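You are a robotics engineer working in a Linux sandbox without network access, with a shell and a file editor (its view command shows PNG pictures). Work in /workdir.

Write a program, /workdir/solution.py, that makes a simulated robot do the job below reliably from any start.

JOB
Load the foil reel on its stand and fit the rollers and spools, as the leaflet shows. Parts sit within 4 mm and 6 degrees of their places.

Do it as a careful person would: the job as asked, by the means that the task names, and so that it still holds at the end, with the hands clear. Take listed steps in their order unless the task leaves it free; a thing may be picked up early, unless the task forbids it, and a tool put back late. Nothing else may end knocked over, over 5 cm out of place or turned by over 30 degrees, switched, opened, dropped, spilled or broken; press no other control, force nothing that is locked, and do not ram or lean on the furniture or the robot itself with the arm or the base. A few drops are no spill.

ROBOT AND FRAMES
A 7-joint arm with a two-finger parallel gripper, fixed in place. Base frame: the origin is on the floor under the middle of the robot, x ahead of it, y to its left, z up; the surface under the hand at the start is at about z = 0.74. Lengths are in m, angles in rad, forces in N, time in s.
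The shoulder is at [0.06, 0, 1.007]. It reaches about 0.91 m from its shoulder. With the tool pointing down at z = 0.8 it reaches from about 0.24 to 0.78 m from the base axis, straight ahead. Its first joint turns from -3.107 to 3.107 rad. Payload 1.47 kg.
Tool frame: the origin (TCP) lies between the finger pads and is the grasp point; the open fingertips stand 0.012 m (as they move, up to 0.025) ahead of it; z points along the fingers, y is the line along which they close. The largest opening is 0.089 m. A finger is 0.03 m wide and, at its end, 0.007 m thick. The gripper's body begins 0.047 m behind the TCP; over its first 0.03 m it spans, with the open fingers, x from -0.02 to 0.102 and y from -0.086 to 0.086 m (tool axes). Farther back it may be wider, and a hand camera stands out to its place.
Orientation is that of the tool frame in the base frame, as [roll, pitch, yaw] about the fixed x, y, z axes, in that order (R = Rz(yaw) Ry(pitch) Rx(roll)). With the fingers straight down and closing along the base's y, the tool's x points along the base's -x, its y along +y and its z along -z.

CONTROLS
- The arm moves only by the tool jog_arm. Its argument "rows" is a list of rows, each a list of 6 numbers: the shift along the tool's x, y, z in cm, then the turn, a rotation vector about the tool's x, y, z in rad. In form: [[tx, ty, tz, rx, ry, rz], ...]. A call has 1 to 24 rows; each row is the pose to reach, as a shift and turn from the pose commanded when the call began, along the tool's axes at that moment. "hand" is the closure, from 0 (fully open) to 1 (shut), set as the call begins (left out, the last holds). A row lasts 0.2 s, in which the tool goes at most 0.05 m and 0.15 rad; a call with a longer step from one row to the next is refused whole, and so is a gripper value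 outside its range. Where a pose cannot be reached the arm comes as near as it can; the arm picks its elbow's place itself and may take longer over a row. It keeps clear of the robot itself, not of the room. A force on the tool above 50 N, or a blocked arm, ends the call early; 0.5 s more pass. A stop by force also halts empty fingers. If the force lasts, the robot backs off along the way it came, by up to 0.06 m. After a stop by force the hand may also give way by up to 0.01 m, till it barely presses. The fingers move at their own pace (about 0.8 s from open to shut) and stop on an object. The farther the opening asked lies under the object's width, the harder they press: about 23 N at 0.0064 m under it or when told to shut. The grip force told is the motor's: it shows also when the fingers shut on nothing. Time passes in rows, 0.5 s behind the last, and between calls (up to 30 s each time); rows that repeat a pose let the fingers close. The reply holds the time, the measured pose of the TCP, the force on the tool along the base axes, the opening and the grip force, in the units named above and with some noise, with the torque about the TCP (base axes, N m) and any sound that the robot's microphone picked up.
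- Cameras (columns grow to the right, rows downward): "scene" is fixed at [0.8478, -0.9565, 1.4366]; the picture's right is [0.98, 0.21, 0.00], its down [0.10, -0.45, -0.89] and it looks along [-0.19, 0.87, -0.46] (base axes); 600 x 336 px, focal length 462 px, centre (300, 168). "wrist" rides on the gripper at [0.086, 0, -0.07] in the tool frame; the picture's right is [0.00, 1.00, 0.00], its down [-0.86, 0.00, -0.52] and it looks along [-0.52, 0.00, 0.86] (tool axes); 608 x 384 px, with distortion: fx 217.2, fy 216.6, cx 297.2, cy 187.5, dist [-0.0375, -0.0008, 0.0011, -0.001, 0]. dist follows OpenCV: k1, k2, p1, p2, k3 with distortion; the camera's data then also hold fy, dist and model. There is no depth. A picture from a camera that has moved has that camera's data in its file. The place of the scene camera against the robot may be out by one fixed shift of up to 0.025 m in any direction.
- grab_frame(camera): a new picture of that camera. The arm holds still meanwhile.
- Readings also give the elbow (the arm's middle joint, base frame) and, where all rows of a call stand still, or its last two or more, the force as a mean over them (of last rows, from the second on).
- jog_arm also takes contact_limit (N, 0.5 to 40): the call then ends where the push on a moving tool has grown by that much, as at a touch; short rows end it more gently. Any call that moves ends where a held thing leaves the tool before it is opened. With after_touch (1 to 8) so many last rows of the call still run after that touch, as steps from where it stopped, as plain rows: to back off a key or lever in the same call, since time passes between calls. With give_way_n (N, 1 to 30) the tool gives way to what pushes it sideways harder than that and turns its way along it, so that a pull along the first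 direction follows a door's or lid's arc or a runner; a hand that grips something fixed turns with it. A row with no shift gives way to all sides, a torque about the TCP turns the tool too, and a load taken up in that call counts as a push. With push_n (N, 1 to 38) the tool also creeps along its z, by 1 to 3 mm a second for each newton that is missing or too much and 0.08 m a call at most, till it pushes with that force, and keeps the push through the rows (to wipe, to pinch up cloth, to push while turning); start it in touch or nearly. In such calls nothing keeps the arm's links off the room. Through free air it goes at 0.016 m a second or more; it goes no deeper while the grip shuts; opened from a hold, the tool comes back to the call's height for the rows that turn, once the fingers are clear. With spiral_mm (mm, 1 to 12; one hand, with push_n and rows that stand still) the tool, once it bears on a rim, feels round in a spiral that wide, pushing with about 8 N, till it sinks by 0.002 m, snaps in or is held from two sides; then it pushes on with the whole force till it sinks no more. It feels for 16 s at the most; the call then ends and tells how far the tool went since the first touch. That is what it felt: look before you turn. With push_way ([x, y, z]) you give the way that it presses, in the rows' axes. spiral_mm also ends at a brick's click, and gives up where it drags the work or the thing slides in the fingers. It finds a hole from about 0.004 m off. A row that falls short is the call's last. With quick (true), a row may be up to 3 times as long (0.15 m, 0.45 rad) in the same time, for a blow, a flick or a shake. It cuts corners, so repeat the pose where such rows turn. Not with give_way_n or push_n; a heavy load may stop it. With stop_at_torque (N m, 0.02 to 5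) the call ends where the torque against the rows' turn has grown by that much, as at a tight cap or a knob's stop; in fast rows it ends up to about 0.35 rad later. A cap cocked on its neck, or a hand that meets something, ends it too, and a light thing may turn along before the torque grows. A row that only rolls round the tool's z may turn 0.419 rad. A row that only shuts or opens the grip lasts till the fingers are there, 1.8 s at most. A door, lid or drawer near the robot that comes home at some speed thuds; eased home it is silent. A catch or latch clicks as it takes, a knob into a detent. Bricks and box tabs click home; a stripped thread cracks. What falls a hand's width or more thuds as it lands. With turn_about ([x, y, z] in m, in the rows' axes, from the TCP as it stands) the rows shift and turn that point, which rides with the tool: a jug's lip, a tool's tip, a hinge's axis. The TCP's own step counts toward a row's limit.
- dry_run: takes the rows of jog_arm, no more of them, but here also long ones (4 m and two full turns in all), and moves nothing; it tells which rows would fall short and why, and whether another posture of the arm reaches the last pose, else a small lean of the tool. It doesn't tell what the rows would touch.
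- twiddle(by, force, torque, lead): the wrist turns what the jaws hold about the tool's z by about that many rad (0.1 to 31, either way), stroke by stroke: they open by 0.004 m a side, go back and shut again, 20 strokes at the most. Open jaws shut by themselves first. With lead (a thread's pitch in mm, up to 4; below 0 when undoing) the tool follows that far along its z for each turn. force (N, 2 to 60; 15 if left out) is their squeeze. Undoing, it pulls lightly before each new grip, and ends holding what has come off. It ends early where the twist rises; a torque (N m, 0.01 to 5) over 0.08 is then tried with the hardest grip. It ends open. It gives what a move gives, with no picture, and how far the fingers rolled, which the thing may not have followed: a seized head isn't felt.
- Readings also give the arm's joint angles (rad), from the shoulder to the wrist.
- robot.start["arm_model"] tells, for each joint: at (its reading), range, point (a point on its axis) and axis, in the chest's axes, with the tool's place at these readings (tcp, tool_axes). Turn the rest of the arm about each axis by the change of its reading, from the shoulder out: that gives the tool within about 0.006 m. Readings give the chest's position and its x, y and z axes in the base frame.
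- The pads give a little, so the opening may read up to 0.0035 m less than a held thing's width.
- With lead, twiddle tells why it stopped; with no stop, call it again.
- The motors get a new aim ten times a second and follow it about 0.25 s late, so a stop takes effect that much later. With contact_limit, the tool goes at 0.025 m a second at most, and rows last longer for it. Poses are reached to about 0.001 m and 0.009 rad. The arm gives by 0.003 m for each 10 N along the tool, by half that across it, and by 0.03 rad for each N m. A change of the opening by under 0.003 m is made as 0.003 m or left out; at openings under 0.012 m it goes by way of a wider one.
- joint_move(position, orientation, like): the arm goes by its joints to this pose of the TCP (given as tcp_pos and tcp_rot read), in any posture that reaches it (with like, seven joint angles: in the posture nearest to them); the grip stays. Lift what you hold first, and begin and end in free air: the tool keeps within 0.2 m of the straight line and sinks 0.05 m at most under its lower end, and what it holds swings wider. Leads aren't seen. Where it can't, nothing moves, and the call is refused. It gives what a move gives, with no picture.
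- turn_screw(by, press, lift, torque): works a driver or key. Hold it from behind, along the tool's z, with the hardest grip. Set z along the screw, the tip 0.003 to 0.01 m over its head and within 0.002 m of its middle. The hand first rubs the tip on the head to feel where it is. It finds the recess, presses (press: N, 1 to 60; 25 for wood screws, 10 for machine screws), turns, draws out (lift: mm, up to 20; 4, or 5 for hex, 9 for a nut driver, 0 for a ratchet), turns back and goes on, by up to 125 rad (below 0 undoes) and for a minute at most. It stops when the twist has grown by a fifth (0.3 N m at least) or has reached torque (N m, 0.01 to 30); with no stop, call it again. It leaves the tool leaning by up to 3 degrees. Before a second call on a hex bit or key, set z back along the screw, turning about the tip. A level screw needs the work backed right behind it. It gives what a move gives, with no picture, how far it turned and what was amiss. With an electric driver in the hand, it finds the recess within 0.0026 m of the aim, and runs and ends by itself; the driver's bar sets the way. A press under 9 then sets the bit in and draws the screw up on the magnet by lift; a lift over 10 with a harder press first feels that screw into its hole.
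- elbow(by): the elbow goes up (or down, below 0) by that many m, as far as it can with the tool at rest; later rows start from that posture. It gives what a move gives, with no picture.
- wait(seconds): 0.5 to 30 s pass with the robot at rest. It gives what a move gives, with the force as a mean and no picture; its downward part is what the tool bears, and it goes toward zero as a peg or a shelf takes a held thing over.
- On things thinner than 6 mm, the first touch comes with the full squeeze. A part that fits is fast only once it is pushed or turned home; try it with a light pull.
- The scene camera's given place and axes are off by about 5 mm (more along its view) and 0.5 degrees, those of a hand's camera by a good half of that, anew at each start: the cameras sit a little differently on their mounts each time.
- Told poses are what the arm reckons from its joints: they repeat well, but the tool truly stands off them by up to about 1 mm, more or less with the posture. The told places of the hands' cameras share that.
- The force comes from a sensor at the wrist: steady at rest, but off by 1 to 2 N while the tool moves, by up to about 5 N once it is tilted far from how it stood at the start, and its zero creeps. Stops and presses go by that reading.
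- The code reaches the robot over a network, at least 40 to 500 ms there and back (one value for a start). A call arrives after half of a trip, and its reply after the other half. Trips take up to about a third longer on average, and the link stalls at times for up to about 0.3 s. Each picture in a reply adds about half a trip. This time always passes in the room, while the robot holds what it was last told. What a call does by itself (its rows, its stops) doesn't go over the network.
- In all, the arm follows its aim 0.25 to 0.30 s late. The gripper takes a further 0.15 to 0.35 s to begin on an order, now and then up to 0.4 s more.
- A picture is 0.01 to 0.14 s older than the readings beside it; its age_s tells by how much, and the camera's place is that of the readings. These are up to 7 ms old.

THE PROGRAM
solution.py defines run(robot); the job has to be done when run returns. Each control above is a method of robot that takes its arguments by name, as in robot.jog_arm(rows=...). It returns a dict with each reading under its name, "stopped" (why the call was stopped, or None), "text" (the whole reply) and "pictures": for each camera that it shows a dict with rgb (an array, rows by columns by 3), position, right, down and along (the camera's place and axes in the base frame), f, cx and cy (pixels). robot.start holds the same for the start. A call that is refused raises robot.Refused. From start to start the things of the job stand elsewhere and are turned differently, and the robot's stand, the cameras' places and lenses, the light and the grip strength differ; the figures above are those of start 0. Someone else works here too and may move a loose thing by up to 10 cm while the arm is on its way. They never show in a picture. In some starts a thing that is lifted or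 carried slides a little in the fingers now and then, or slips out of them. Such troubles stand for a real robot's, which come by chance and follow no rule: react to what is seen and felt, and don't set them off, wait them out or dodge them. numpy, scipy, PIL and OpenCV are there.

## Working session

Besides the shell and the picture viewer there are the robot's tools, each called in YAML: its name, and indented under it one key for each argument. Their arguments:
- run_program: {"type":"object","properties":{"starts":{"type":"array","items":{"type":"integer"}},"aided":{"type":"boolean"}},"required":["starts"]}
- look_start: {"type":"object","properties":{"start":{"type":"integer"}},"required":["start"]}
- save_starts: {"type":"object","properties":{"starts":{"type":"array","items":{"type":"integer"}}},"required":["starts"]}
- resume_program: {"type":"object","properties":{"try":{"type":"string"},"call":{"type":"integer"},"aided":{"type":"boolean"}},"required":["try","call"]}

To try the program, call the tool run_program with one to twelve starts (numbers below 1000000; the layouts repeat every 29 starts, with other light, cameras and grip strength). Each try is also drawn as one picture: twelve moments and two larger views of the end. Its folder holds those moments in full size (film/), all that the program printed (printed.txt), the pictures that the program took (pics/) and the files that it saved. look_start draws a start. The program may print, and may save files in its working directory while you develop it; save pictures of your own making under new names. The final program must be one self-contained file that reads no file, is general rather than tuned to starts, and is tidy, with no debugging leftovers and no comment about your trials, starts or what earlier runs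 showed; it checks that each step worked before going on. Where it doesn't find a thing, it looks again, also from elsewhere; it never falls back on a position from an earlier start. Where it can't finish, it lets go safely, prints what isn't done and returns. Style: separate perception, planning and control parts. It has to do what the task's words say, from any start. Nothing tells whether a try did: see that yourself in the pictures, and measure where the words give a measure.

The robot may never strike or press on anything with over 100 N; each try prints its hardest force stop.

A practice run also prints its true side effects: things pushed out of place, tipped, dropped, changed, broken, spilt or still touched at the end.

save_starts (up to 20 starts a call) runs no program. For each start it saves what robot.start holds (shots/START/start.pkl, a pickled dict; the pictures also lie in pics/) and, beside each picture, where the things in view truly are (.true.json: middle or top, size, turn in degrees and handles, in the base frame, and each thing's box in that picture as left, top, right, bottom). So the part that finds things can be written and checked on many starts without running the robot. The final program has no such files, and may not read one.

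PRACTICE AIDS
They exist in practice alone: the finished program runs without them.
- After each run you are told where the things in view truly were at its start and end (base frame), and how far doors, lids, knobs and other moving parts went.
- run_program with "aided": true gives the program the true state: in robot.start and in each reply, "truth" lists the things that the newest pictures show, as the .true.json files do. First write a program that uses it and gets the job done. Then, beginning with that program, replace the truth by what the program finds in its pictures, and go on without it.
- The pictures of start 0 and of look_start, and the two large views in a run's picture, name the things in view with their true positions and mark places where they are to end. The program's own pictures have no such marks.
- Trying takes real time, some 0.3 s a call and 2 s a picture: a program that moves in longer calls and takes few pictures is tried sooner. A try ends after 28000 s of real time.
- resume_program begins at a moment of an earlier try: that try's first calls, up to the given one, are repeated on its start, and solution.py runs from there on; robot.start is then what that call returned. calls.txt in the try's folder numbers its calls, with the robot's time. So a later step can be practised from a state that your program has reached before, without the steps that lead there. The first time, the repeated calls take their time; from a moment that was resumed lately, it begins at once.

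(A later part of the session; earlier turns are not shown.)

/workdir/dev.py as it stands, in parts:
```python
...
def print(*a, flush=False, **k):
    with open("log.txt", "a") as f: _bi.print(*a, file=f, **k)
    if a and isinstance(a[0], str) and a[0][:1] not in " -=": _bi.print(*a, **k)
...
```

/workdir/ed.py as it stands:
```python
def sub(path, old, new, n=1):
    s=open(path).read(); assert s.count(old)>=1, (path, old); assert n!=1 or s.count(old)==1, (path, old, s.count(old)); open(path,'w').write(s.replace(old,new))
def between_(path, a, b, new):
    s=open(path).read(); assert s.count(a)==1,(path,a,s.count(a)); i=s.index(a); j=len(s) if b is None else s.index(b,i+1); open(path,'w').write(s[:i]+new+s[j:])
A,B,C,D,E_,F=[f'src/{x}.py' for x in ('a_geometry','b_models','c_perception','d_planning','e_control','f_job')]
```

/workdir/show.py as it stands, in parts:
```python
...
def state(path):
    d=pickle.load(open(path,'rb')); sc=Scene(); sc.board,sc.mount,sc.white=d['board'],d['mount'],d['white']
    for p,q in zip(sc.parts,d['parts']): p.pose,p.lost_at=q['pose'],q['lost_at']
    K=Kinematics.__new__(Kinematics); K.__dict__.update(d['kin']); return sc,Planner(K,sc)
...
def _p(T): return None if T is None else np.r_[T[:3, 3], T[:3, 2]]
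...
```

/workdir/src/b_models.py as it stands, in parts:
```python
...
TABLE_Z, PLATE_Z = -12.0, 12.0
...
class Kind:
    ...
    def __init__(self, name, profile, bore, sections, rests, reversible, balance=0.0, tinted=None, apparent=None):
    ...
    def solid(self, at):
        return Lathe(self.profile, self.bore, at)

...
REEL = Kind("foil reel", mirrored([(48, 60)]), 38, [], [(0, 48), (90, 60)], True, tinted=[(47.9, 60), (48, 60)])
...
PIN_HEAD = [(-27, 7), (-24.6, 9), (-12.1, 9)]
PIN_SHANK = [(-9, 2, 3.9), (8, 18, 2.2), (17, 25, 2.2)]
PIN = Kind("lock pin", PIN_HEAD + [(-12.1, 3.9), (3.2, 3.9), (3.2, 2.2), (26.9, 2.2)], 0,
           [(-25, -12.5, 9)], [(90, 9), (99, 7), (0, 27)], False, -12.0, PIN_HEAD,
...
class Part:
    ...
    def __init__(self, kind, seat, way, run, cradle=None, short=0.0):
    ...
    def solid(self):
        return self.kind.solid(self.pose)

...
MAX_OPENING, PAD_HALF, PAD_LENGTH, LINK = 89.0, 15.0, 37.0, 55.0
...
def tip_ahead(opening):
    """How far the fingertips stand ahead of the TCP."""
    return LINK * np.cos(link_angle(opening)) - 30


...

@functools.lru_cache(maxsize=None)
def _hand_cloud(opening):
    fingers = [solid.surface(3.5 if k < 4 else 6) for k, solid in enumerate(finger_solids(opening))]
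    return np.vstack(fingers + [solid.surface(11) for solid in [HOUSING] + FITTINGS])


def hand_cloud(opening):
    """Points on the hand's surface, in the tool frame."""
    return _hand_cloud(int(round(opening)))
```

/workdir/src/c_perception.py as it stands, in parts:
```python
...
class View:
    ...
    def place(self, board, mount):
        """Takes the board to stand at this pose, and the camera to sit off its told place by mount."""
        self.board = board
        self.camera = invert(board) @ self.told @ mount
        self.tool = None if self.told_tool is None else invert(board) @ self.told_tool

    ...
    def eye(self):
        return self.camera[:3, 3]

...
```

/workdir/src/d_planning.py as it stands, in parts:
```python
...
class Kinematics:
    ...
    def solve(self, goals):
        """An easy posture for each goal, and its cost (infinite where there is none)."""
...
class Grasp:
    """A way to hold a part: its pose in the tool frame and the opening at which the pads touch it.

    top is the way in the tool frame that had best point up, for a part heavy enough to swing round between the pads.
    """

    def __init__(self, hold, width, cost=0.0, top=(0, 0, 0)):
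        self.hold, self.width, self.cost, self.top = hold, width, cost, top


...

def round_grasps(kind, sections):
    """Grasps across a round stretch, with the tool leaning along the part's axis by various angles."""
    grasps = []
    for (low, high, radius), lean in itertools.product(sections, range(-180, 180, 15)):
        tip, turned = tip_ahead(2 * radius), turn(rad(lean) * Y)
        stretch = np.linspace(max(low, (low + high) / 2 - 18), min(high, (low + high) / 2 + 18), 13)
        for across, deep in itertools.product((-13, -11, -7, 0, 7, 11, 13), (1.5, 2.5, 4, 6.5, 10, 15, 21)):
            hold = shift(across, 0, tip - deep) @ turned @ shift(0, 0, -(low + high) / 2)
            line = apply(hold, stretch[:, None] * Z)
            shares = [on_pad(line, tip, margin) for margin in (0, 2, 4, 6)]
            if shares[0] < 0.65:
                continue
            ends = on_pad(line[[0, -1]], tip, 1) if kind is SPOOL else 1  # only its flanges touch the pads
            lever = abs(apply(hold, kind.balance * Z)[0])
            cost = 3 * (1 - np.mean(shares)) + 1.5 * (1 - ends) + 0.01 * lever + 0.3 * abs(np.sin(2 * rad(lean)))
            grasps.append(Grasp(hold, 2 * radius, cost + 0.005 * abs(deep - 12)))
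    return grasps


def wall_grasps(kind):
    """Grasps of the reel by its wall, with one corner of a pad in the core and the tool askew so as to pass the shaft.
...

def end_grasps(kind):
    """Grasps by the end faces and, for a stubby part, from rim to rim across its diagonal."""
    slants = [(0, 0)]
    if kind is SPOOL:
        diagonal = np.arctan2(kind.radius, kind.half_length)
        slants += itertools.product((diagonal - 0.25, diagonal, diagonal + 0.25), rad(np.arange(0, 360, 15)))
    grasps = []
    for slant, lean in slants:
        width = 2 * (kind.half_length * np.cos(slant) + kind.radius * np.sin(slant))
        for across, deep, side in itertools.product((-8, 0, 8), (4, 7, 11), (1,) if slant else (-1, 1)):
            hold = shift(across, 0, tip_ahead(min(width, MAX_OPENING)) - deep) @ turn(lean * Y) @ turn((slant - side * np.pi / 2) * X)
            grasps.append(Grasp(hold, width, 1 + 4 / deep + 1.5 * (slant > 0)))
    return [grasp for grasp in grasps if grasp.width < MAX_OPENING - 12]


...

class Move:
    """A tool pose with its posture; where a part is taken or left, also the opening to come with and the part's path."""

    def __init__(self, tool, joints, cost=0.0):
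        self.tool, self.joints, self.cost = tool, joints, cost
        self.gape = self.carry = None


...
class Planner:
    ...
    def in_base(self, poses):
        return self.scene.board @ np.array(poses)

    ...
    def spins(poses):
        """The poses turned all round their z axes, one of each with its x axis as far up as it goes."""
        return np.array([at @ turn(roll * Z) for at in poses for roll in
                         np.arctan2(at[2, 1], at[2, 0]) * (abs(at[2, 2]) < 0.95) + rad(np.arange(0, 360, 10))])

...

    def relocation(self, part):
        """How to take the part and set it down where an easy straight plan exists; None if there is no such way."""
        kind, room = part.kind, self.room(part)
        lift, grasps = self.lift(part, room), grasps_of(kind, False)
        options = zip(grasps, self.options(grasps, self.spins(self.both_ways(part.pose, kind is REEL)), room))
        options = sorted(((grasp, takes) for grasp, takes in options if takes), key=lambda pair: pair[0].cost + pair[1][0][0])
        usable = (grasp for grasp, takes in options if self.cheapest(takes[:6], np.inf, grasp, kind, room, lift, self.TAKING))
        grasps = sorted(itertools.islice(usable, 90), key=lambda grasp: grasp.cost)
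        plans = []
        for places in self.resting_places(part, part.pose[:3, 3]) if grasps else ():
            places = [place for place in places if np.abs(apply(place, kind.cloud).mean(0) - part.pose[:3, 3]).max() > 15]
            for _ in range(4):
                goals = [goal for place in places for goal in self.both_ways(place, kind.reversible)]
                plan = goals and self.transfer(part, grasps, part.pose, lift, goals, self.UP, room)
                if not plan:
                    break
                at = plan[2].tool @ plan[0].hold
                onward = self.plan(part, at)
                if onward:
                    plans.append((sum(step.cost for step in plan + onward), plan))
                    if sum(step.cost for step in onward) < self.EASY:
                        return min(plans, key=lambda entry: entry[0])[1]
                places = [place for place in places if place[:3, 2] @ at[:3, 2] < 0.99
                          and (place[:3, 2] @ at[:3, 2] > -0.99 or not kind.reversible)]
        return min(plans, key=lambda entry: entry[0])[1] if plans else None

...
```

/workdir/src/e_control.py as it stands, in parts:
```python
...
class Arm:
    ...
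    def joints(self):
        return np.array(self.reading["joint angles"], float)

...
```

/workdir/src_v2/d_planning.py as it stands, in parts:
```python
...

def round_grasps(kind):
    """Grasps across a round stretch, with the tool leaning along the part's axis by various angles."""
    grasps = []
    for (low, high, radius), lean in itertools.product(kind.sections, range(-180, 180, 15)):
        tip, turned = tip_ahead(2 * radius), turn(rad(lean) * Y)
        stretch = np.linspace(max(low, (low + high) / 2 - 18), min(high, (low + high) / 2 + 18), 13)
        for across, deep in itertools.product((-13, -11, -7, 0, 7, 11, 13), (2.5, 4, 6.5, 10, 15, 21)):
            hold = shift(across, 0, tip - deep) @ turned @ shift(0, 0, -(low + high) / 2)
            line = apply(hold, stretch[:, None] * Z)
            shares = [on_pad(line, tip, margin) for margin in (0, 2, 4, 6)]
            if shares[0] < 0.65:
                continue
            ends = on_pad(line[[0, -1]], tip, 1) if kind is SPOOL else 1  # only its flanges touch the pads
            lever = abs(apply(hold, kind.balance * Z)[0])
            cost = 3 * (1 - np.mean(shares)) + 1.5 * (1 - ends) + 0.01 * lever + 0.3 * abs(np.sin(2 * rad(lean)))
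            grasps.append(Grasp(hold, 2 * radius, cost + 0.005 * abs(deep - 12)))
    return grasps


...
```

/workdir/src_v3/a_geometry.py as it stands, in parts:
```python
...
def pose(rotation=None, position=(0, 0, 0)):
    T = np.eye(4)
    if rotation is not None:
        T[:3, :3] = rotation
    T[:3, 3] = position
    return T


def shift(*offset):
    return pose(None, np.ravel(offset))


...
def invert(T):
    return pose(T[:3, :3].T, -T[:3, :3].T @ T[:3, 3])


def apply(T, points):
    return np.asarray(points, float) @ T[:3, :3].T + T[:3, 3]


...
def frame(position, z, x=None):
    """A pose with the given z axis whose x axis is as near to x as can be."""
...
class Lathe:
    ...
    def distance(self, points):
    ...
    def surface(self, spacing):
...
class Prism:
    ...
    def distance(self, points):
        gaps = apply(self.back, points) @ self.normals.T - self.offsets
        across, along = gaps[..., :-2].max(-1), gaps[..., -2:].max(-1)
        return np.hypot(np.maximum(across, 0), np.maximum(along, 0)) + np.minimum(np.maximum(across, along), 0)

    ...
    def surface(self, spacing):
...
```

```bash
cd /workdir; sed -n 290,560p src/c_perception.py; cat tscene.py; cat t6.py; cat tplan.py
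```

```text
            camera = views[k].told @ self.mount
            views[k].place(camera @ nudge(-moved[k + 2]) @ invert(camera) @ self.board, self.mount)
            hiders = self.solids() + [kind.solid(views[k].tool @ hold) for kind, hold in held]
            return views[k].outline(STAND + HOLDERS + [BOARD_RIM], hiders)

        for k, view in enumerate(views if astray else ()):
            shifts = astray * np.array(list(itertools.product(*[np.linspace(-1, 1, count) for count in (29, 29, 5)])))
            edges, axes = outline(k), view.camera[:3, :3]
            moved[k + 2, :3] = -view.best_shift(*edges, shifts * [1, 1, 0.6] @ axes.T, 2 * astray) @ axes
        for reach, slack in stages:
            blocks = []
            for k, view in enumerate(views):
                points, tangents = outline(k)
                slopes, offsets, distinct = view.match(points, tangents, reach)
                rows = np.zeros((len(points),) + moved.shape)
                rows[:, 0] = twist_rows(points, slopes, np.eye(4))
                rows[:, 1] = rows[:, k + 2] = -twist_rows(points, slopes, view.camera)
                doubt = np.where(points[:, 2] < -1, 0.2, 1)  # the board's rim is bevelled
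                blocks.append((rows.reshape(len(points), moved.size), offsets, distinct * doubt))
            rows, offsets, weights = (np.concatenate(column) for column in zip(*blocks))
            spreads = np.concatenate([board_spreads, mount_spreads] + [spreads_of(slack, 0.1 + slack / 30)] * len(views))
            moved += robust_step(rows, offsets, weights, spreads, moved.ravel(), reach).reshape(-1, 6)
        return [view.agreement(*outline(k)) for k, view in enumerate(views)]

    def find_board(self, view):
        """Finds the board in a view from above; tells whether the stand's edges bear it out."""
        stages = [(reach, 0) for reach in (9, 7, 5, 4, 3, 2, 2)]
        for _, self.board in guess_boards(view):
            if self.align([view], spreads_of(20, (0.3, 0.3, 3)), spreads_of(0, 0), stages)[0] > 0.5:
                return True
        return False

    def calibrate(self, views):
        """Finds the camera's mount, the board's pose and the board's tint; tells whether the views agree on them."""
        stages = [(4, 4), (4, 3), (3, 2), (3, 1), (2, 0.5), (2, 0.5), (1.5, 0.5)]
        for astray in (20, 10, 10, 14):
            agreements = self.align(views, spreads_of(10, (0.15, 0.15, 2)), spreads_of(4, 0.5), stages, astray=astray)
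            if astray < 20 and min(agreements) > 0.6:
                break
        spots = np.array([(x, y, 0.1) for x in range(-420, 421, 20) for y in range(-160, 161, 20)])
        pixels = [np.round(view.project(spots[view.shows(spots, self.solids(), 6)])).astype(int) for view in views]
        self.white = np.median(np.vstack([view.tint[p[:, 1], p[:, 0]] for view, p in zip(views, pixels)]), 0)
        return np.mean(agreements) > 0.5

    def register(self, view, held=()):
        """Settles where a new view was taken from, as far as the stand shows in it."""
        self.align([view], spreads_of(0, 0), spreads_of(0, 0), [(3, 0.5), (2, 0.5), (1.5, 0.5)], held)
        return view

    def in_sight(self, part, at, view):
        """The share of the part's edges, of those that it does not hide itself, that the view would show."""
        solid = part.kind.solid(at)
        points, _ = solid.edges(view.eye, 3)
        return view.shows(points[~solid.hides(view.eye, points)], self.solids(part)).mean()

    def tinted(self, part, at, views):
        """How much of the part's tint the views show where they should; a half where they cannot tell."""
        points, hiders = apply(at, part.kind.skin), self.solids(part) + [part.kind.solid(at)]
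        matches = []
        for view in views:
            pixels = np.unique(np.round(view.project(points[view.shows(points, hiders)])).astype(int), axis=0)
            matches.extend(misfit(view.tint[pixels[:, 1], pixels[:, 0]] - self.white, part.kind) < 5)
        doubt = 60 if part.kind is REEL else 2
        return (np.sum(matches) + doubt / 2) / (len(matches) + doubt)

    def fit(self, part, guess, views, spreads, reaches=(5, 3, 2, 1.5)):
        """The pose near the guess that fits the views best, and how well they agree with it."""
        def fit_from(start):
            return fit_part(views, part.kind.image, start, level_pivot(start), spreads, self.solids(part) + [BOARD], reaches)

        at, agreement = fit_from(guess)
        if part.kind is PIN and agreement < self.PLAIN and self.tinted(part, at, views) > 0.3:
            head = shift(apply(at, PIN.tinted.middle))  # either edge of its thin shank may be taken for the other
            others = [fit_from(head @ turn(rad(degrees) * Z) @ invert(head) @ guess) for degrees in (-6, 6)]
            at, agreement = max(others + [(at, agreement)], key=lambda fit: fit[1])
        return at, agreement + (0.1 * self.tinted(part, at, views) if part.kind is PIN else 0)

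    def check(self, part, guess, views, spreads, least=SURE):
        """The part's pose near the guess if the views bear it out, else None."""
        views = [view for view in views if self.in_sight(part, guess, view) > 0.3]
        if views:
            at, agreement = self.fit(part, guess, views, spreads)
            plain = self.PLAIN - (0.2 if part.seated else 0.08)  # its neighbours on the stand hide much of its tint
            if agreement > plain or (agreement > least and self.tinted(part, at, views) > 0.15):
                return at
        return None

    def close_check(self, part, view, others):
        """The part's pose if the close view shows it about where it is thought to be, refined by the other views."""
        at = self.check(part, part.pose, [view], spreads_of((4, 4, 0.4), (0.5, 2, 6)))
        if at is None:
            if part.kind is not PIN or self.tinted(part, part.pose, [view]) < 0.3:
                self.refuted.append(part.pose[:3, 3])
            return None
        both = self.check(part, at, others + [view], spreads_of((2, 2, 0.6), 2)) if others else None
        return at if both is None else both

    def on_its_way(self, part, views):
        """The part's pose if the views show it anywhere on the run to its seat, else None."""
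        found, most = None, self.PLAIN - 0.12
        for before in np.arange(0, part.run - 10, 5):
            guess = shift(-before * part.way) @ part.seat
            seen = [view for view in views if self.in_sight(part, guess, view) > 0.3]
            if seen and self.tinted(part, guess, seen) > 0.25:
                at, agreement = self.fit(part, guess, seen, spreads_of(3, 4), wide_reaches(part.kind))
                if agreement > most:
                    found, most = at, agreement
        return found

    def blobs(self, part, view):
        """Patches of the part's tint that no known thing accounts for, those of the likeliest size first."""
        mask = view.likeness(part.kind, self.white) > 0.2
        known = [solid for solid in self.solids(part) if solid.corners[:, 2].max() > PLATE_Z]
        if part.kind is REEL:  # it is tall enough to stand in front of most things, and only brass and cork look like it
            known = [other.solid() for other in self.parts if other.kind in (CORK, COLLAR) and other.pose is not None]
        mask &= ~view.cover(view.hand, view.tool, 3) & ~view.cover(known, margin=1)
        mask = cv2.morphologyEx(mask.astype(np.uint8), cv2.MORPH_OPEN, np.ones((2, 2), np.uint8))
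        mask = cv2.morphologyEx(mask, cv2.MORPH_CLOSE, np.ones((5, 5), np.uint8))
        count, labels, stats, centres = cv2.connectedComponentsWithStats(mask)
        found = []
        for k in range(1, count):
            spot = view.ground(centres[k], part.kind.radius)[0]
            usual = (1.4 * part.kind.tinted.reach * view.focal[0] / np.linalg.norm(spot - view.eye)) ** 2
            size = stats[k, cv2.CC_STAT_AREA] / usual
            if 0.07 < size < 6 and np.all(np.abs(spot[:2] - SEARCH_MIDDLE) < SEARCH_HALF):
                found.append((abs(np.log(size)), labels == k))
        return [blob for _, blob in sorted(found, key=lambda entry: entry[0])[:4]]

    def guesses(self, part, view, blob):
        """The likeliest ways in which the part could lie to make that patch: flat on a top, then propped up."""
        kind, found = part.kind, []
        rows, columns = np.nonzero(blob)
        hull = cv2.fillConvexPoly(blob.astype(np.uint8), cv2.convexHull(np.column_stack([columns, rows])), 1) > 0
        margin = int(np.sqrt(len(rows))) + 5
        window = np.s_[max(rows.min() - margin, 0):rows.max() + margin, max(columns.min() - margin, 0):columns.max() + margin]
        middle = view.ground([columns.mean(), rows.mean()], kind.radius)[0]
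        hiders = [solid for solid in self.solids(part) if solid.corners[:, 2].max() > kind.radius
                  and np.linalg.norm(solid.middle - view.eye) < np.linalg.norm(middle - view.eye)]
        hidden = ~blob & (view.cover(view.hand, view.tool, 3) | view.cover(hiders, margin=1))
        open_to_view = ~hidden[window]
        patch = hull[window] & open_to_view
        centre = np.argwhere(patch).mean(0)[::-1] + [window[1].start, window[0].start]
        for at, resting in kind.attitudes:
            at, aim = at.copy(), centre
            height, offset = -apply(at, kind.cloud)[:, 2].min(), at[:3, :3] @ kind.tinted.middle
            floor = support_height(kind, shift(view.ground(aim, height + offset[2])[0] - offset) @ at)
            for _ in range(2):
                at[:3, 3] = view.ground(aim, floor + height + offset[2])[0] - offset
                cover = view.cover([kind.tinted], at, window=window, whole=True) & open_to_view
                if cover.any():
                    aim = aim + centre - np.argwhere(cover).mean(0)[::-1] - [window[1].start, window[0].start]
            solid = kind.image(at)
            points, tangents = solid.edges(view.eye, max(1.5, kind.radius / 8))
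            u, v = np.clip(view.project(points), 0, view.size - 1).astype(int).T
            clear = ~solid.hides(view.eye, points) & ~hidden[v, u]
            found.append((np.count_nonzero(cover & patch) / np.count_nonzero(cover | patch)
                          + view.agreement(points[clear], tangents[clear], 1.5), resting, at))
        found.sort(key=lambda guess: -guess[0])
        return [at for _, resting, at in found if resting][:4] + [at for _, resting, at in found if not resting][:3]

    def gaps(self, part, at):
        """How far the part stands off each thing round it, or (below zero) cuts into it, nearest first."""
        points = apply(at, part.kind.cloud)
        near = [solid for solid in self.solids(part) + [BOARD, TABLE]
                if np.linalg.norm(solid.middle - at[:3, 3]) < solid.reach + part.kind.body.reach + 30]
        gaps = [np.min(solid.distance(points)) for solid in near]
        return sorted(max(gap, 0) if solid in CRADLES else gap for solid, gap in zip(near, gaps)) + [np.inf]

    def settle(self, part, at, views):
        """The better of two fits near a pose, lying still on a flat top or propped between two things, and its merit."""
        at, agreement = self.fit(part, at, views, spreads_of(4, 10), wide_reaches(part.kind))
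        nearest, second = self.gaps(part, at)[:2]
        fits = [(at, agreement - min(0.05 + 0.03 * max(abs(nearest) - 2, 0) + 0.02 * max(second - 3, 0), 0.25))]
        rest = at_rest(part.kind, at)
        if abs(rest[2, 3] - at[2, 3]) < 9 and abs(rest[:3, 2] @ at[:3, 2]) > np.cos(rad(20)):
            sight = at[:3, 3] - views[0].eye
            rest[:2, 3] += sight[:2] * (rest[2, 3] - at[2, 3]) / min(sight[2], -30)
            rest, agreement = self.fit(part, rest, views, spreads_of((4, 4, 0), (0, 0, 6)))
            fits.append((rest, agreement - 0.05 * max(abs(self.gaps(part, rest)[0]) - 1.5, 0)))
        return max(fits, key=lambda fit: fit[1])

    def measure(self, part, views):
        """The part's pose near where it is thought to be, if the views bear it out; it takes two to tell its height."""
        views = [view for view in views if self.in_sight(part, part.pose, view) > 0.3]
        at = self.settle(part, part.pose, views)[0] if len(views) > 1 and not part.engaged else part.pose
        return self.check(part, at, views, spreads_of((4, 4, 0.3), (0.5, 1, 6)))

    def search(self, part, views):
        """The part's pose, wherever it shows in the views; None if it does not."""
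        best, most = None, self.SURE + (0.18 if part.kind is REEL else 0.05)  # crinkled foil shows edges everywhere
        hiders, reaches = self.solids(part) + [BOARD], wide_reaches(part.kind)
        for view in views:
            for blob in self.blobs(part, view):
                for guess in self.guesses(part, view, blob):
                    ray = frame(guess[:3, 3], guess[:3, 3] - view.eye)
                    at, agreement = fit_part([view], part.kind.image, guess, ray, spreads_of((8, 8, 3), 10), hiders, reaches)
                    if agreement < self.SURE - 0.15:
                        continue
                    seen = [other for other in views if other is view or self.in_sight(part, at, other) > 0.4]
                    at, merit = self.settle(part, at, seen)
                    merit += 0.03 * len(seen) - 0.15 * sum(np.linalg.norm(at[:3, 3] - spot) < 15 for spot in self.refuted)
                    if merit > most and self.tinted(part, at, [view]) > (0.45 if part.kind is REEL else 0.3):
                        best, most = at, merit
                    if most > self.PLAIN + 0.08 * (part.kind is PIN):
                        return best
            if most > self.PLAIN:
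                break
        return best

    def update(self, views, but=None):
        """Notes which loose parts the views miss in their places, and seeks the missing ones."""
        for part in self.parts:
            if part is but or part.pose is None or part.seated:
                continue
            good = [view for view in views if self.in_sight(part, part.pose, view) > 0.7
                    and np.linalg.norm(view.eye - part.pose[:3, 3]) < 200 + 3 * part.kind.body.reach]
            if good and self.check(part, part.pose, good, spreads_of(3, 3), 0.3) is None:
                part.lose(part.pose)
        self.seek_missing(views)

    def seek_missing(self, views):
        for part in self.parts:
            if part.pose is None and part.lost_at is not None and np.linalg.norm((part.lost_at - part.seat[:3, 3])[:2]) < part.run + 20:
                part.pose = self.on_its_way(part, views)
            if part.pose is None:
                part.pose = self.search(part, views)

    def fit_held(self, part, hold, view):
        """The part's pose in the hand, near the supposed one; None if the view does not bear it out.

        One view tells little about a small part's distance, so that is kept as supposed unless the part has plainly slid.
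        """
        guess, closing, reel = view.tool @ hold, view.tool[:3, 1], part.kind is REEL
        along = np.clip(apply(invert(hold), [0, 0, 10])[2], -part.kind.half_length, part.kind.half_length)
        grip = apply(view.tool, [0, 0, 15]) if reel else apply(guess, along * Z)
        across = np.cross(closing, guess[:3, 3] - view.eye)
        pivot = frame(grip, np.cross(across, closing), across)

        def fit(depth, slide=(0, 0, 0), lean=(0, 0, 0), wider=()):
            start = pivot @ shift(slide) @ turn(rad(lean)) @ invert(pivot) @ guess
            spreads = spreads_of((3, 1, depth), 4) if reel else spreads_of((3, 0.4, depth), (1, 4, 1))
            return fit_part([view], part.kind.solid, start, pivot, spreads, self.solids(part), wider + (6, 4, 3, 2, 1.5), 0)

        def best_of(slides, leans):
            wider = {CONE: (20, 14, 9), CORK: (10,)}.get(part.kind, ())  # these fill much of the picture
            fits = [(*fit(3, slide, lean, wider), np.linalg.norm(slide)) for slide, lean in itertools.product(slides, leans)]
            return max(fits, key=lambda fit: fit[1] - 0.003 * fit[2])[:2]

        if reel:
            at, agreement = best_of([0 * X], itertools.product((-3, 0, 3), (-3, 0, 3), (0,)))
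            if agreement < self.SURE + 0.15:
                at, agreement = best_of([0 * X, 6 * Z], itertools.product((-8, -3, 3, 8), range(-12, 13, 4), (-6, 0, 6)))
            note("fit_held", loose=agreement)
            return invert(view.tool) @ at if agreement > self.SURE + 0.05 else None
        (kept, firm), (at, agreement) = fit(0.1), fit(3)
        axis = guess[:3, 2] @ pivot[:3, :3]
        for length, width, enough in ((12, 6, 0.54), (6 * min(part.kind.half_length // 6 + 2, 6), 12, 0.62)):
            if agreement > enough:
                break
            slides = [along * axis + across * np.cross(axis, Y)
                      for along in np.arange(-length, length + 1, 6) for across in range(-width, width + 1, 6)]
            at, agreement = best_of(slides, np.outer(range(-24, 25, 12), Y))
        slide = np.abs(apply(invert(pivot) @ at @ invert(guess), grip))
        note("fit_held", firm=firm, loose=agreement, slide=apply(invert(pivot) @ at @ invert(guess), grip))
        if slide[0] < 2.5 and slide[2] < 4.5 and firm > max(self.SURE, agreement - 0.15):
            at = kept
        return invert(view.tool) @ at if agreement > self.SURE else None
import sys,pickle,json,time,os
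def note(*a,**k): pass
for f in ('a_geometry','b_models','c_perception','d_planning'):
    if os.path.exists(f'src/{f}.py'): exec(compile(open(f'src/{f}.py').read(),f'src/{f}.py','exec'))
def things(i):
    th=[]
    for c in ('scene','wrist'):
        for t in json.load(open(f'shots/{i}/pics/000_{c}.true.json'))['things']:
            if not any(u['name']==t['name'] and u['centre']==t['centre'] for u in th): th.append(t)
    return th
def true_board(th):
    b=[t for t in th if 'cork' in t['name']][0]
    R=turn(rad(b['yaw']-90)*Z)
    return shift(1000*np.array(b['centre']))@R@shift(186.2,101.8,-30)
class TS: pass
def load(i):
    th=things(i); st=pickle.load(open(f'shots/{i}/start.pkl','rb'))
    sc=TS(); sc.board=true_board(th); sc.parts=job_parts(); Bi=invert(sc.board)
    for p in sc.parts: p.pose=p.cradle
    sp=[p for p in sc.parts if p.kind is SPOOL]
    for t in th:
        c=1000*np.array(t['centre']); y=rad(t['yaw']+90); d=np.array([np.cos(y),np.sin(y),0])
        if 'spool' in t['name'] and sp: sp.pop(0).pose=Bi@frame(c,Z if t['tilt']<45 or t['tilt']>135 else d,Z)
        if 'pin' in t['name']:
            tl=rad(t['tilt']); sc.parts[5].pose=Bi@frame(c,d*np.sin(tl)-Z*np.cos(tl),Z)
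    return st,sc,th
from show import *
def desc(m): 
    z=m.tool[:3,2]; x=m.tool[:3,0]
    return f"z{z.round(2).tolist()} x{x.round(1).tolist()} q{m.joints[[1,3,4,5,6]].round(2).tolist()} c{m.cost:.1f} g{m.gape:.0f}"
for a in sys.argv[1:]:
    i,k=map(int,a.split(':'))
    st,ts,th=load(i); sc=Scene(); sc.board=ts.board; sc.parts=ts.parts
    for p in sc.parts[:k]: p.pose=p.seat
    P=Planner(Kinematics(st),sc); p=sc.parts[k]
    for f in (P.plan,P.relocation):
        t=time.time(); r=f(p)
        print(a,f.__name__,f'{time.time()-t:.1f}s', 'NONE' if r is None else f'G{r[0].cost:.1f} w{r[0].width:.1f} {r[0].hold[:3,3].round().tolist()}{r[0].hold[:3,2].round(1).tolist()} | {desc(r[1])} | {desc(r[2])}',flush=True)
from tscene import *
def desc(m): 
    z=m.tool[:3,2]; x=m.tool[:3,0]
    return f"z{z.round(2).tolist()} x{x.round(1).tolist()} q{m.joints[[1,3,4,5,6]].round(1).tolist()} c{m.cost:.1f} g{m.gape:.0f}"
V='-v' in sys.argv
for i in map(int,[a for a in sys.argv[1:] if a!='-v']):
    st,ts,th=load(i); sc=Scene(); sc.board=ts.board; sc.parts=ts.parts
    P=Planner(Kinematics(st),sc); s=f'layout {i}:'; t0=time.time()
    here=Move(invert(sc.board)@tool_pose(st),np.array(st['joint angles']))
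    def go(m,cloud,room,name,top=None):
        global here,s
        if m is None: s+=f' [{name} NOPOSE]'; return
        t=time.time(); r=P.route(here,m,Load(cloud,TABLE_Z,top),room)
        if time.time()-t>1.5: s+=f' [{name} {time.time()-t:.0f}s]'
        if r is None: s+=f' [{name} NOROUTE]'
        elif V: print('    route',name,round(np.linalg.norm(r[0].tool[:3,3]-here.tool[:3,3])),len(r[1]),round(np.linalg.norm(r[2].tool[:3,3]-m.tool[:3,3])))
        if r and top:
            zs=(invert(sc.board)@P.kinematics.forward(P.sweep(r[1]))[0])[:,2,3]; s+=f'(z{zs.max():.0f} q{np.abs(r[1][0]-r[1][-1]).max():.1f}{"F" if r[1][0][5]*r[1][-1][5]<0 else ""})'
        here=m
    def off(m,d):
        T=(d if np.ndim(d)==2 else shift(d))@m.tool; return Move(T,P.kinematics.track(P.in_base([T]),[m.joints])[0][0])
    room=P.room()
    for tg,az,el,d in [((-20,10,30),180,45,220),((-20,10,30),270,80,220),((-20,10,30),0,50,220),((-20,10,30),90,50,230),((290,10,0),30,70,270),((330,10,0),200,65,270)]:
        m=P.lookout(np.array(tg,float),az,el,d,here.joints,hand_cloud(89))
        if V and m: m.gape=0; print('  look',desc(m),(m.tool@P.kinematics.camera)[:3,2].round(2),m.tool[:3,3].round())
        go(m,hand_cloud(89),room,'look')
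    for p in sc.parts:
        if p.pose is None: p.pose=p.seat; continue
        for rep in range(2):
            t=time.time(); r=P.plan(p); rel=r is None; n=p.kind.name[-6:]
            if rel: r=P.relocation(p)
            if V or rel: print(' ',i,n,'RELOC' if rel else '',f'{time.time()-t:.1f}s', 'NONE' if r is None else f'G{r[0].cost:.1f} {r[0].hold[:3,3].round().tolist()}{r[0].hold[:3,2].round(1).tolist()} | {desc(r[1])} | {desc(r[2])}',flush=True)
            if r is None: s+=f' {n}:NONE'; break
            g,a,b=r; s+=f' {n[-3:]}:{g.cost+a.cost+b.cost:.1f}'
            go(off(a,-P.STAND_OFF*a.tool[:3,2]),hand_cloud(a.gape),P.room(),n+' to')
            here=off(a,a.carry[-1]); go(off(b,b.carry[-1]),np.vstack([hand_cloud(g.width),apply(g.hold,p.kind.cloud)]),P.room(p),n+' carry',g)
            here=off(b,-P.STAND_OFF*b.tool[:3,2]); p.pose=b.tool@g.hold
            if not rel: break
    print(s,f'{time.time()-t0:.0f}s',flush=True)
```

```bash
cd /workdir; export OMP_NUM_THREADS=1 OPENBLAS_NUM_THREADS=1; cat > t13.py <<'E'
from show import *
from show import _p
for f in ('runs/020_start128/state194.pkl','runs/020_start126/state208.pkl','runs/020_start126/state240.pkl','runs/020_start122/state245.pkl'):
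    sc,P=state(f); pin=sc.parts[5]
    sh=apply(invert(sc.board),P.kinematics.shoulder)
    print(f,'shoulder',sh,'pin',_p(pin.pose), None if pin.pose is None else np.linalg.norm(pin.pose[:3,3]-sh))
E
python t13.py; ls runs/020_start128/state*; ls runs/020_start126/state*;  grep -n "pin" runs/020_start128/log.txt | head -30
```

```text
runs/020_start128/state194.pkl shoulder [-127.58 -557.91  254.24] pin [453.31  92.52  -3.     0.1    1.    -0.  ] 909.213752498205
runs/020_start126/state208.pkl shoulder [ -76.34 -607.48  254.35] pin [440.49  -1.61   5.1   -0.59   0.72   0.37] 834.450881625411
runs/020_start126/state240.pkl shoulder [ -76.34 -607.48  254.35] pin None None
runs/020_start122/state245.pkl shoulder [-127.04 -507.51  253.67] pin [460.34  93.08  -5.     0.13   0.98  -0.16] 878.9915913141518
runs/020_start128/state020.pkl
runs/020_start128/state054.pkl
runs/020_start128/state087.pkl
runs/020_start128/state125.pkl
runs/020_start128/state158.pkl
runs/020_start128/state194.pkl
runs/020_start128/state199.pkl
runs/020_start128/state209.pkl
runs/020_start128/state219.pkl
runs/020_start128/state229.pkl
runs/020_start128/state239.pkl
runs/020_start128/state249.pkl
runs/020_start128/state260.pkl
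runs/020_start128/state270.pkl
runs/020_start128/state280.pkl
runs/020_start126/state029.pkl
runs/020_start126/state063.pkl
runs/020_start126/state097.pkl
runs/020_start126/state138.pkl
runs/020_start126/state174.pkl
runs/020_start126/state208.pkl
runs/020_start126/state225.pkl
runs/020_start126/state240.pkl
runs/020_start126/state249.pkl
runs/020_start126/state258.pkl
runs/020_start126/state267.pkl
runs/020_start126/state276.pkl
runs/020_start126/state285.pkl
runs/020_start126/state294.pkl
runs/020_start126/state303.pkl
18:    search lock pin at=[453.31  92.52  -3.     0.1    1.    -0.  ] t=1.62
181:-- call 194 t=477: lock pin
187:    check lock pin at=[453.43  93.09  -3.14   0.09   1.     0.01] d=[-0.03  0.09 -0.14] agree=0.71
188:== lock pin 1.1s NONE
189:== lock pin 3.5s NONE
190:lock pin: no grasp reaches it.
191:-- call 199 t=488: lock pin
196:    search lock pin at=[452.39  92.91  -3.     0.11   0.99   0.  ] t=2.51
202:    check lock pin at=[452.91  93.1   -3.     0.06   1.     0.01] d=[-0.65  0.09  0.  ] agree=0.65
203:== lock pin 0.5s NONE
204:== lock pin 1.0s NONE
205:lock pin: no grasp reaches it.
206:-- call 209 t=512: lock pin
211:    search lock pin at=[453.02  92.75  -3.     0.1    1.     0.  ] t=1.06
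217:    check lock pin at=[453.36  92.97  -3.05   0.1    0.99   0.  ] d=[-0.09  0.02 -0.05] agree=0.53
218:== lock pin 0.3s NONE
219:== lock pin 0.7s NONE
220:lock pin: no grasp reaches it.
221:-- call 219 t=532: lock pin
226:    search lock pin at=[452.82  92.69  -3.     0.09   1.     0.  ] t=1.29
232:    check lock pin at=[453.05  92.9   -2.97   0.09   1.     0.01] d=[-0.03  0.03  0.03] agree=0.57
233:== lock pin 0.5s NONE
234:== lock pin 1.0s NONE
235:lock pin: no grasp reaches it.
236:-- call 229 t=551: lock pin
241:    search lock pin at=[452.52  92.46  -3.     0.1    1.    -0.  ] t=2.94
247:    check lock pin at=[453.48  93.09  -3.16   0.09   1.     0.  ] d=[-0.08  0.05 -0.16] agree=0.57
248:== lock pin 0.5s NONE
249:== lock pin 0.7s NONE
250:lock pin: no grasp reaches it.
```

```bash
cd /workdir; export OMP_NUM_THREADS=1 OPENBLAS_NUM_THREADS=1; rm -rf src_v4; cp -r src src_v4; cat > e1.py <<'E'
from ed import *
between_(D,'def end_grasps(kind):','class Move:','''@functools.lru_cache(maxsize=None)
def grasps_of(kind):
    """The usual grasps of a kind, in which no more of the hand than the pads comes near it, best first."""
    grasps = wall_grasps(kind) if kind is REEL else round_grasps(kind)
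    gaps = [kind.solid(grasp.hold).distance(hand_cloud(grasp.width + 6)).min() for grasp in grasps]
    for grasp, gap in zip(grasps, gaps):
        grasp.cost += 0.4 * max(2.5 - gap, 0)
    return sorted((grasp for grasp, gap in zip(grasps, gaps) if gap > 1.4), key=lambda grasp: grasp.cost)


def pinch(points):
    """How the pads meet a thing, from its points as seen from the fingertips: (middle, width, cost); None if they would lose it.

    The thing should not taper off towards the pads' edges, and the pads should touch it across from each other.
    """
    inset = np.minimum(PAD_HALF - np.abs(points[:, 0]), PAD_LENGTH / 2 - np.abs(points[:, 2] + PAD_LENGTH / 2))
    if inset.max() < 3:
        return None
    between_pads = points[inset > 0]
    low, high = between_pads[:, 1].min(), between_pads[:, 1].max()
    taper = np.mean([(high - low - np.ptp(points[inset > margin, 1])) / (2 * margin) for margin in (1.5, 2.9)])
    touches = [between_pads[np.abs(between_pads[:, 1] - side) < 0.15][:, ::2] for side in (low, high)]
    skew = np.linalg.norm(touches[0][:, None] - touches[1], axis=-1).min() / max(high - low, 1)
    if taper > 0.8 or skew > 0.5 or not 4 < high - low < MAX_OPENING - 12:
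        return None
    return (low + high) / 2, high - low, 1 + 4 * taper + 4 * skew + 4 / min(inset.max(), 8)


''')
sub(D,'def round_grasps(kind, sections):','def round_grasps(kind):')
sub(D,'itertools.product(sections, range(-180, 180, 15))','itertools.product(kind.sections, range(-180, 180, 15))')
sub(D,'(1.5, 2.5, 4, 6.5, 10, 15, 21)','(2.5, 4, 6.5, 10, 15, 21)')
sub(D,'''    def relocation(self, part):
        """How to take the part and set it down where an easy straight plan exists; None if there is no such way."""
        kind, room = part.kind, self.room(part)
        lift, grasps = self.lift(part, room), grasps_of(kind, False)
''','''    def pinches(self, part):
        """Makeshift grasps for a part that lies out of the way of the usual ones: the pads' corners are tried on it from all sides."""
        room, chance, count = self.room(part), np.random.default_rng(len(self.shunned)), 8000
        points = apply(part.pose, part.kind.body.surface(max(0.8, part.kind.radius / 12)))
        angles = np.column_stack([chance.normal(180, 25, count), chance.uniform(110, 195, count), chance.uniform(0, 360, count)])
        tips = np.tile(np.eye(4), (count, 1, 1))
        tips[:, :3, :3] = Rotation.from_euler("zyz", angles, degrees=True).as_matrix()
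        tips[:, :3, 3] = chance.choice(points, count) + PAD_HALF * tips[:, :3, 0]
        strain = self.kinematics.solve(self.in_base(tips @ shift(0, 0, -tip_ahead(2 * part.kind.radius))))[1]
        grasps = []
        for tip in tips[np.isfinite(strain)][:1200]:
            for level in np.arange(max(tip[2, 3] - 12, TABLE_Z), tip[2, 3] + 1):
                tip[2, 3] = level
                met = pinch(apply(invert(tip), points))
                if met:
                    middle, width, cost = met
                    tool = tip @ shift(0, middle, -tip_ahead(width))
                    if room.gaps(hand_cloud(width + 6), [tool])[0] > 1.1:
                        grasps.append(Grasp(invert(tool) @ self.spins([part.pose])[0], width, cost, makeshift=True))
                        break
        return grasps

    def relocation(self, part, grasps):
        """How to take the part by one of the grasps and set it down where an easy straight plan exists; None if there is no way."""
        kind, room = part.kind, self.room(part)
        lift = self.lift(part, room)
''')
sub(D,'''    def __init__(self, hold, width, cost=0.0, top=(0, 0, 0)):
        self.hold, self.width, self.cost, self.top = hold, width, cost, top''','''    def __init__(self, hold, width, cost=0.0, top=(0, 0, 0), makeshift=False):
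        self.hold, self.width, self.cost, self.top, self.makeshift = hold, width, cost, top, makeshift''')
sub(D,'''swing round between the pads.
''','''swing round between the pads.
    In a makeshift grasp the part may turn as the pads close, so it only serves to move the part to a better place.
''')
sub(B,'PIN_SHANK = [(-9, 2, 3.9), (8, 18, 2.2), (17, 25, 2.2)]\n','')
E
python e1.py; cat > t13.py <<'E'
from show import *
from show import _p
def desc(m): 
    z=m.tool[:3,2]; x=m.tool[:3,1]
    return f"z{z.round(2).tolist()} y{x.round(2).tolist()} q{m.joints[[1,3,4,5,6]].round(2).tolist()} c{m.cost:.1f} g{m.gape:.0f}"
def cases():
    for f,at in (('runs/020_start128/state194.pkl',None),('runs/020_start126/state208.pkl',None),('runs/020_start126/state249.pkl',(452,-5,-3,-0.15,1,0)),('runs/020_start122/state245.pkl',None)):
        sc,P=state(f); pin=sc.parts[5]
        if at: pin.pose=frame(at[:3],at[3:],Z)
        yield f,sc,P,pin
if __name__=='__main__':
  for f,sc,P,pin in cases():
    print(f,_p(pin.pose))
    t=time.time(); G=sorted(P.pinches(pin),key=lambda g:g.cost); print(len(G),f'{time.time()-t:.1f}s')
    for g in G[:8]:
        T=P.spins([pin.pose])[0]@invert(g.hold); c=apply(invert(g.hold),[-12,0,tip_ahead(g.width)-3])
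        print(f'  c{g.cost:.2f} w{g.width:.1f} z{T[:3,2]} y{T[:3,1]} corner in part {c}')
    t=time.time(); r=P.relocation(pin,G)
    print(f'{time.time()-t:.1f}s', 'NONE' if r is None else f'G{r[0].cost:.1f} w{r[0].width:.1f} {r[0].hold[:3,3].round().tolist()}{r[0].hold[:3,2].round(1).tolist()} | {desc(r[1])} | {desc(r[2])}',flush=True)
E
grep -n "search lock" runs/020_start126/log.txt | tail -5; python t13.py
```

```text
273:    search lock pin at=[448.56   5.6   -1.14  -0.56   0.83  -0.03] t=3.99
288:    search lock pin at=[448.46   5.8   -1.03  -0.62   0.78  -0.04] t=4.76
303:    search lock pin at=[448.09   6.2    0.9   -0.61   0.73   0.32] t=4.19
318:    search lock pin at=[448.25   5.94   0.68  -0.6    0.73   0.32] t=5.54
333:    search lock pin at=[448.64   5.61  -0.17  -0.54   0.84   0.01] t=2.59
runs/020_start128/state194.pkl [453.31  92.52  -3.     0.1    1.    -0.  ]
20 2.6s
  c2.58 w16.8 z[ 0.88  0.07 -0.47] y[-0.03 -0.98 -0.21] corner in part [  5.6    0.96 -19.57]
  c3.34 w21.0 z[ 0.4   0.44 -0.81] y[ 0.39 -0.88 -0.28] corner in part [  2.65  -1.48 -20.48]
  c3.50 w18.8 z[ 0.75  0.4  -0.52] y[ 0.33 -0.92 -0.22] corner in part [  3.17  -3.4  -20.37]
  c3.70 w19.5 z[ 0.69  0.23 -0.69] y[ 0.3  -0.95 -0.03] corner in part [  4.58  -0.71 -19.33]
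  c3.98 w19.1 z[ 0.72  0.27 -0.64] y[ 0.28 -0.95 -0.09] corner in part [  3.3   -2.01 -19.9 ]
  c4.12 w18.3 z[ 0.82  0.17 -0.54] y[ 0.01 -0.96 -0.27] corner in part [  1.75   7.54 -18.58]
  c4.16 w17.3 z[ 0.11  0.9  -0.42] y[ 0.96 -0.2  -0.17] corner in part [  5.95   0.97 -18.09]
  c4.30 w19.1 z[ 0.37  0.67 -0.64] y[ 0.74 -0.63 -0.23] corner in part [  4.77  -0.49 -22.7 ]
2.3s G3.3 w21.0 [-6.0, -16.0, 34.0][0.3, -0.8, 0.5] | z[0.4, 0.44, -0.81] y[0.39, -0.88, -0.28] q[1.46, 0.49, 0.01, 0.56, 0.48] c1.6 g32 | z[-0.47, 0.61, -0.64] y[0.83, 0.54, -0.1] q[0.74, 1.69, 1.14, 0.99, -2.12] c0.5 g30
runs/020_start126/state208.pkl [440.49  -1.61   5.1   -0.59   0.72   0.37]
217 4.5s
  c1.51 w54.7 z[ 0.08  0.35 -0.93] y[ 0.56 -0.79 -0.25] corner in part [-3.44 -1.36 -0.77]
  c1.51 w54.7 z[ 0.26  0.53 -0.8 ] y[ 0.68 -0.7  -0.24] corner in part [-3.56 -2.03 -1.09]
  c1.52 w54.7 z[ 0.14  0.47 -0.87] y[ 0.68 -0.68 -0.26] corner in part [-0.85 -0.4  -0.54]
  c1.52 w54.7 z[ 0.29  0.44 -0.85] y[ 0.54 -0.81 -0.24] corner in part [-2.24 -0.29 -0.75]
  c1.52 w54.7 z[ 0.16  0.4  -0.9 ] y[ 0.58 -0.78 -0.24] corner in part [-3.44 -1.48 -0.79]
  c1.53 w21.8 z[ 0.3   0.11 -0.95] y[-0.17 -0.97 -0.17] corner in part [  0.3    0.85 -19.34]
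  c1.53 w54.6 z[ 0.07  0.49 -0.87] y[ 0.68 -0.66 -0.31] corner in part [-0.83 -1.41 -0.54]
  c1.54 w54.6 z[ 0.52  0.58 -0.63] y[ 0.51 -0.8  -0.32] corner in part [-0.19 -0.68 -0.28]
2.7s G1.6 w54.2 [-13.0, -0.0, 21.0][-0.0, -1.0, -0.0] | z[0.08, 0.48, -0.87] y[0.56, -0.75, -0.36] q[1.2, 0.87, 0.45, 0.69, -0.07] c0.7 g70 | z[0.04, 0.0, -1.0] y[0.68, -0.73, 0.03] q[0.79, 1.44, -0.05, 0.9, 0.47] c0.0 g63
runs/020_start126/state249.pkl [452.    -5.    -3.    -0.15   0.99   0.  ]
107 3.5s
  c1.54 w54.1 z[ 0.58  0.08 -0.81] y[ 0.16 -0.99  0.02] corner in part [-1.59  2.78 -0.11]
  c1.57 w54.0 z[ 0.48  0.08 -0.87] y[ 0.13 -0.99 -0.01] corner in part [-3.37  2.53 -0.07]
  c1.60 w54.6 z[ 0.77  0.03 -0.63] y[ 0.04 -1.   -0.  ] corner in part [ 0.04 -0.58 -0.25]
  c1.66 w54.4 z[ 0.47  0.08 -0.88] y[ 0.1  -0.99 -0.04] corner in part [-2.18 -2.37 -0.  ]
  c1.71 w54.5 z[ 0.49  0.11 -0.86] y[ 0.24 -0.97  0.01] corner in part [-1.18  3.82  0.07]
  c1.79 w54.6 z[ 0.48  0.18 -0.86] y[ 0.19 -0.98 -0.1 ] corner in part [-1.12  1.65 -0.13]
  c1.87 w54.6 z[ 0.73  0.01 -0.68] y[ 0.04 -1.    0.03] corner in part [ 2.23 -2.89  0.06]
  c2.00 w54.6 z[ 0.79  0.1  -0.61] y[ 0.06 -1.   -0.07] corner in part [-1.29  0.53 -0.27]
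3.9s G1.6 w54.6 [-12.0, -0.0, 19.0][-0.1, -1.0, -0.1] | z[0.65, 0.02, -0.76] y[0.04, -1.0, 0.01] q[1.26, 0.8, -0.83, 0.8, 1.43] c0.8 g71 | z[0.01, -0.08, -1.0] y[-0.07, -0.99, 0.08] q[0.84, 1.33, -0.05, 1.04, 1.28] c0.3 g64
runs/020_start122/state245.pkl [460.34  93.08  -5.     0.13   0.98  -0.16]
156 4.0s
  c1.52 w21.9 z[ 0.29  0.44 -0.85] y[ 0.54 -0.81 -0.24] corner in part [ -0.16  -1.77 -20.05]
  c1.58 w21.8 z[ 0.51  0.54 -0.67] y[ 0.64 -0.76 -0.12] corner in part [  0.6    0.26 -18.26]
  c1.59 w21.9 z[ 0.46  0.62 -0.64] y[ 0.71 -0.69 -0.15] corner in part [  0.17   0.04 -18.36]
  c1.63 w21.9 z[ 0.38  0.48 -0.79] y[ 0.7  -0.71 -0.09] corner in part [  1.1  -0.  -18.7]
  c1.68 w21.8 z[ 0.3   0.39 -0.87] y[ 0.65 -0.75 -0.11] corner in part [  0.34   0.8  -17.53]
  c1.77 w21.9 z[ 0.44  0.43 -0.79] y[ 0.59 -0.8  -0.1 ] corner in part [  1.91  -0.16 -19.26]
  c1.78 w21.8 z[ 0.49  0.45 -0.75] y[ 0.56 -0.82 -0.12] corner in part [  1.45  -0.19 -19.21]
  c1.96 w18.3 z[ 0.04  0.87 -0.5 ] y[ 0.93 -0.21 -0.3 ] corner in part [  1.72   0.61 -17.57]
2.3s G1.8 w21.9 [-5.0, -13.0, 35.0][0.4, -0.7, 0.6] | z[0.31, 0.43, -0.84] y[0.54, -0.81, -0.22] q[1.24, 0.85, 0.2, 0.5, 0.09] c0.6 g33 | z[-0.6, 0.5, -0.63] y[0.69, 0.71, -0.09] q[0.87, 1.44, 0.96, 1.22, -2.14] c0.5 g31
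```

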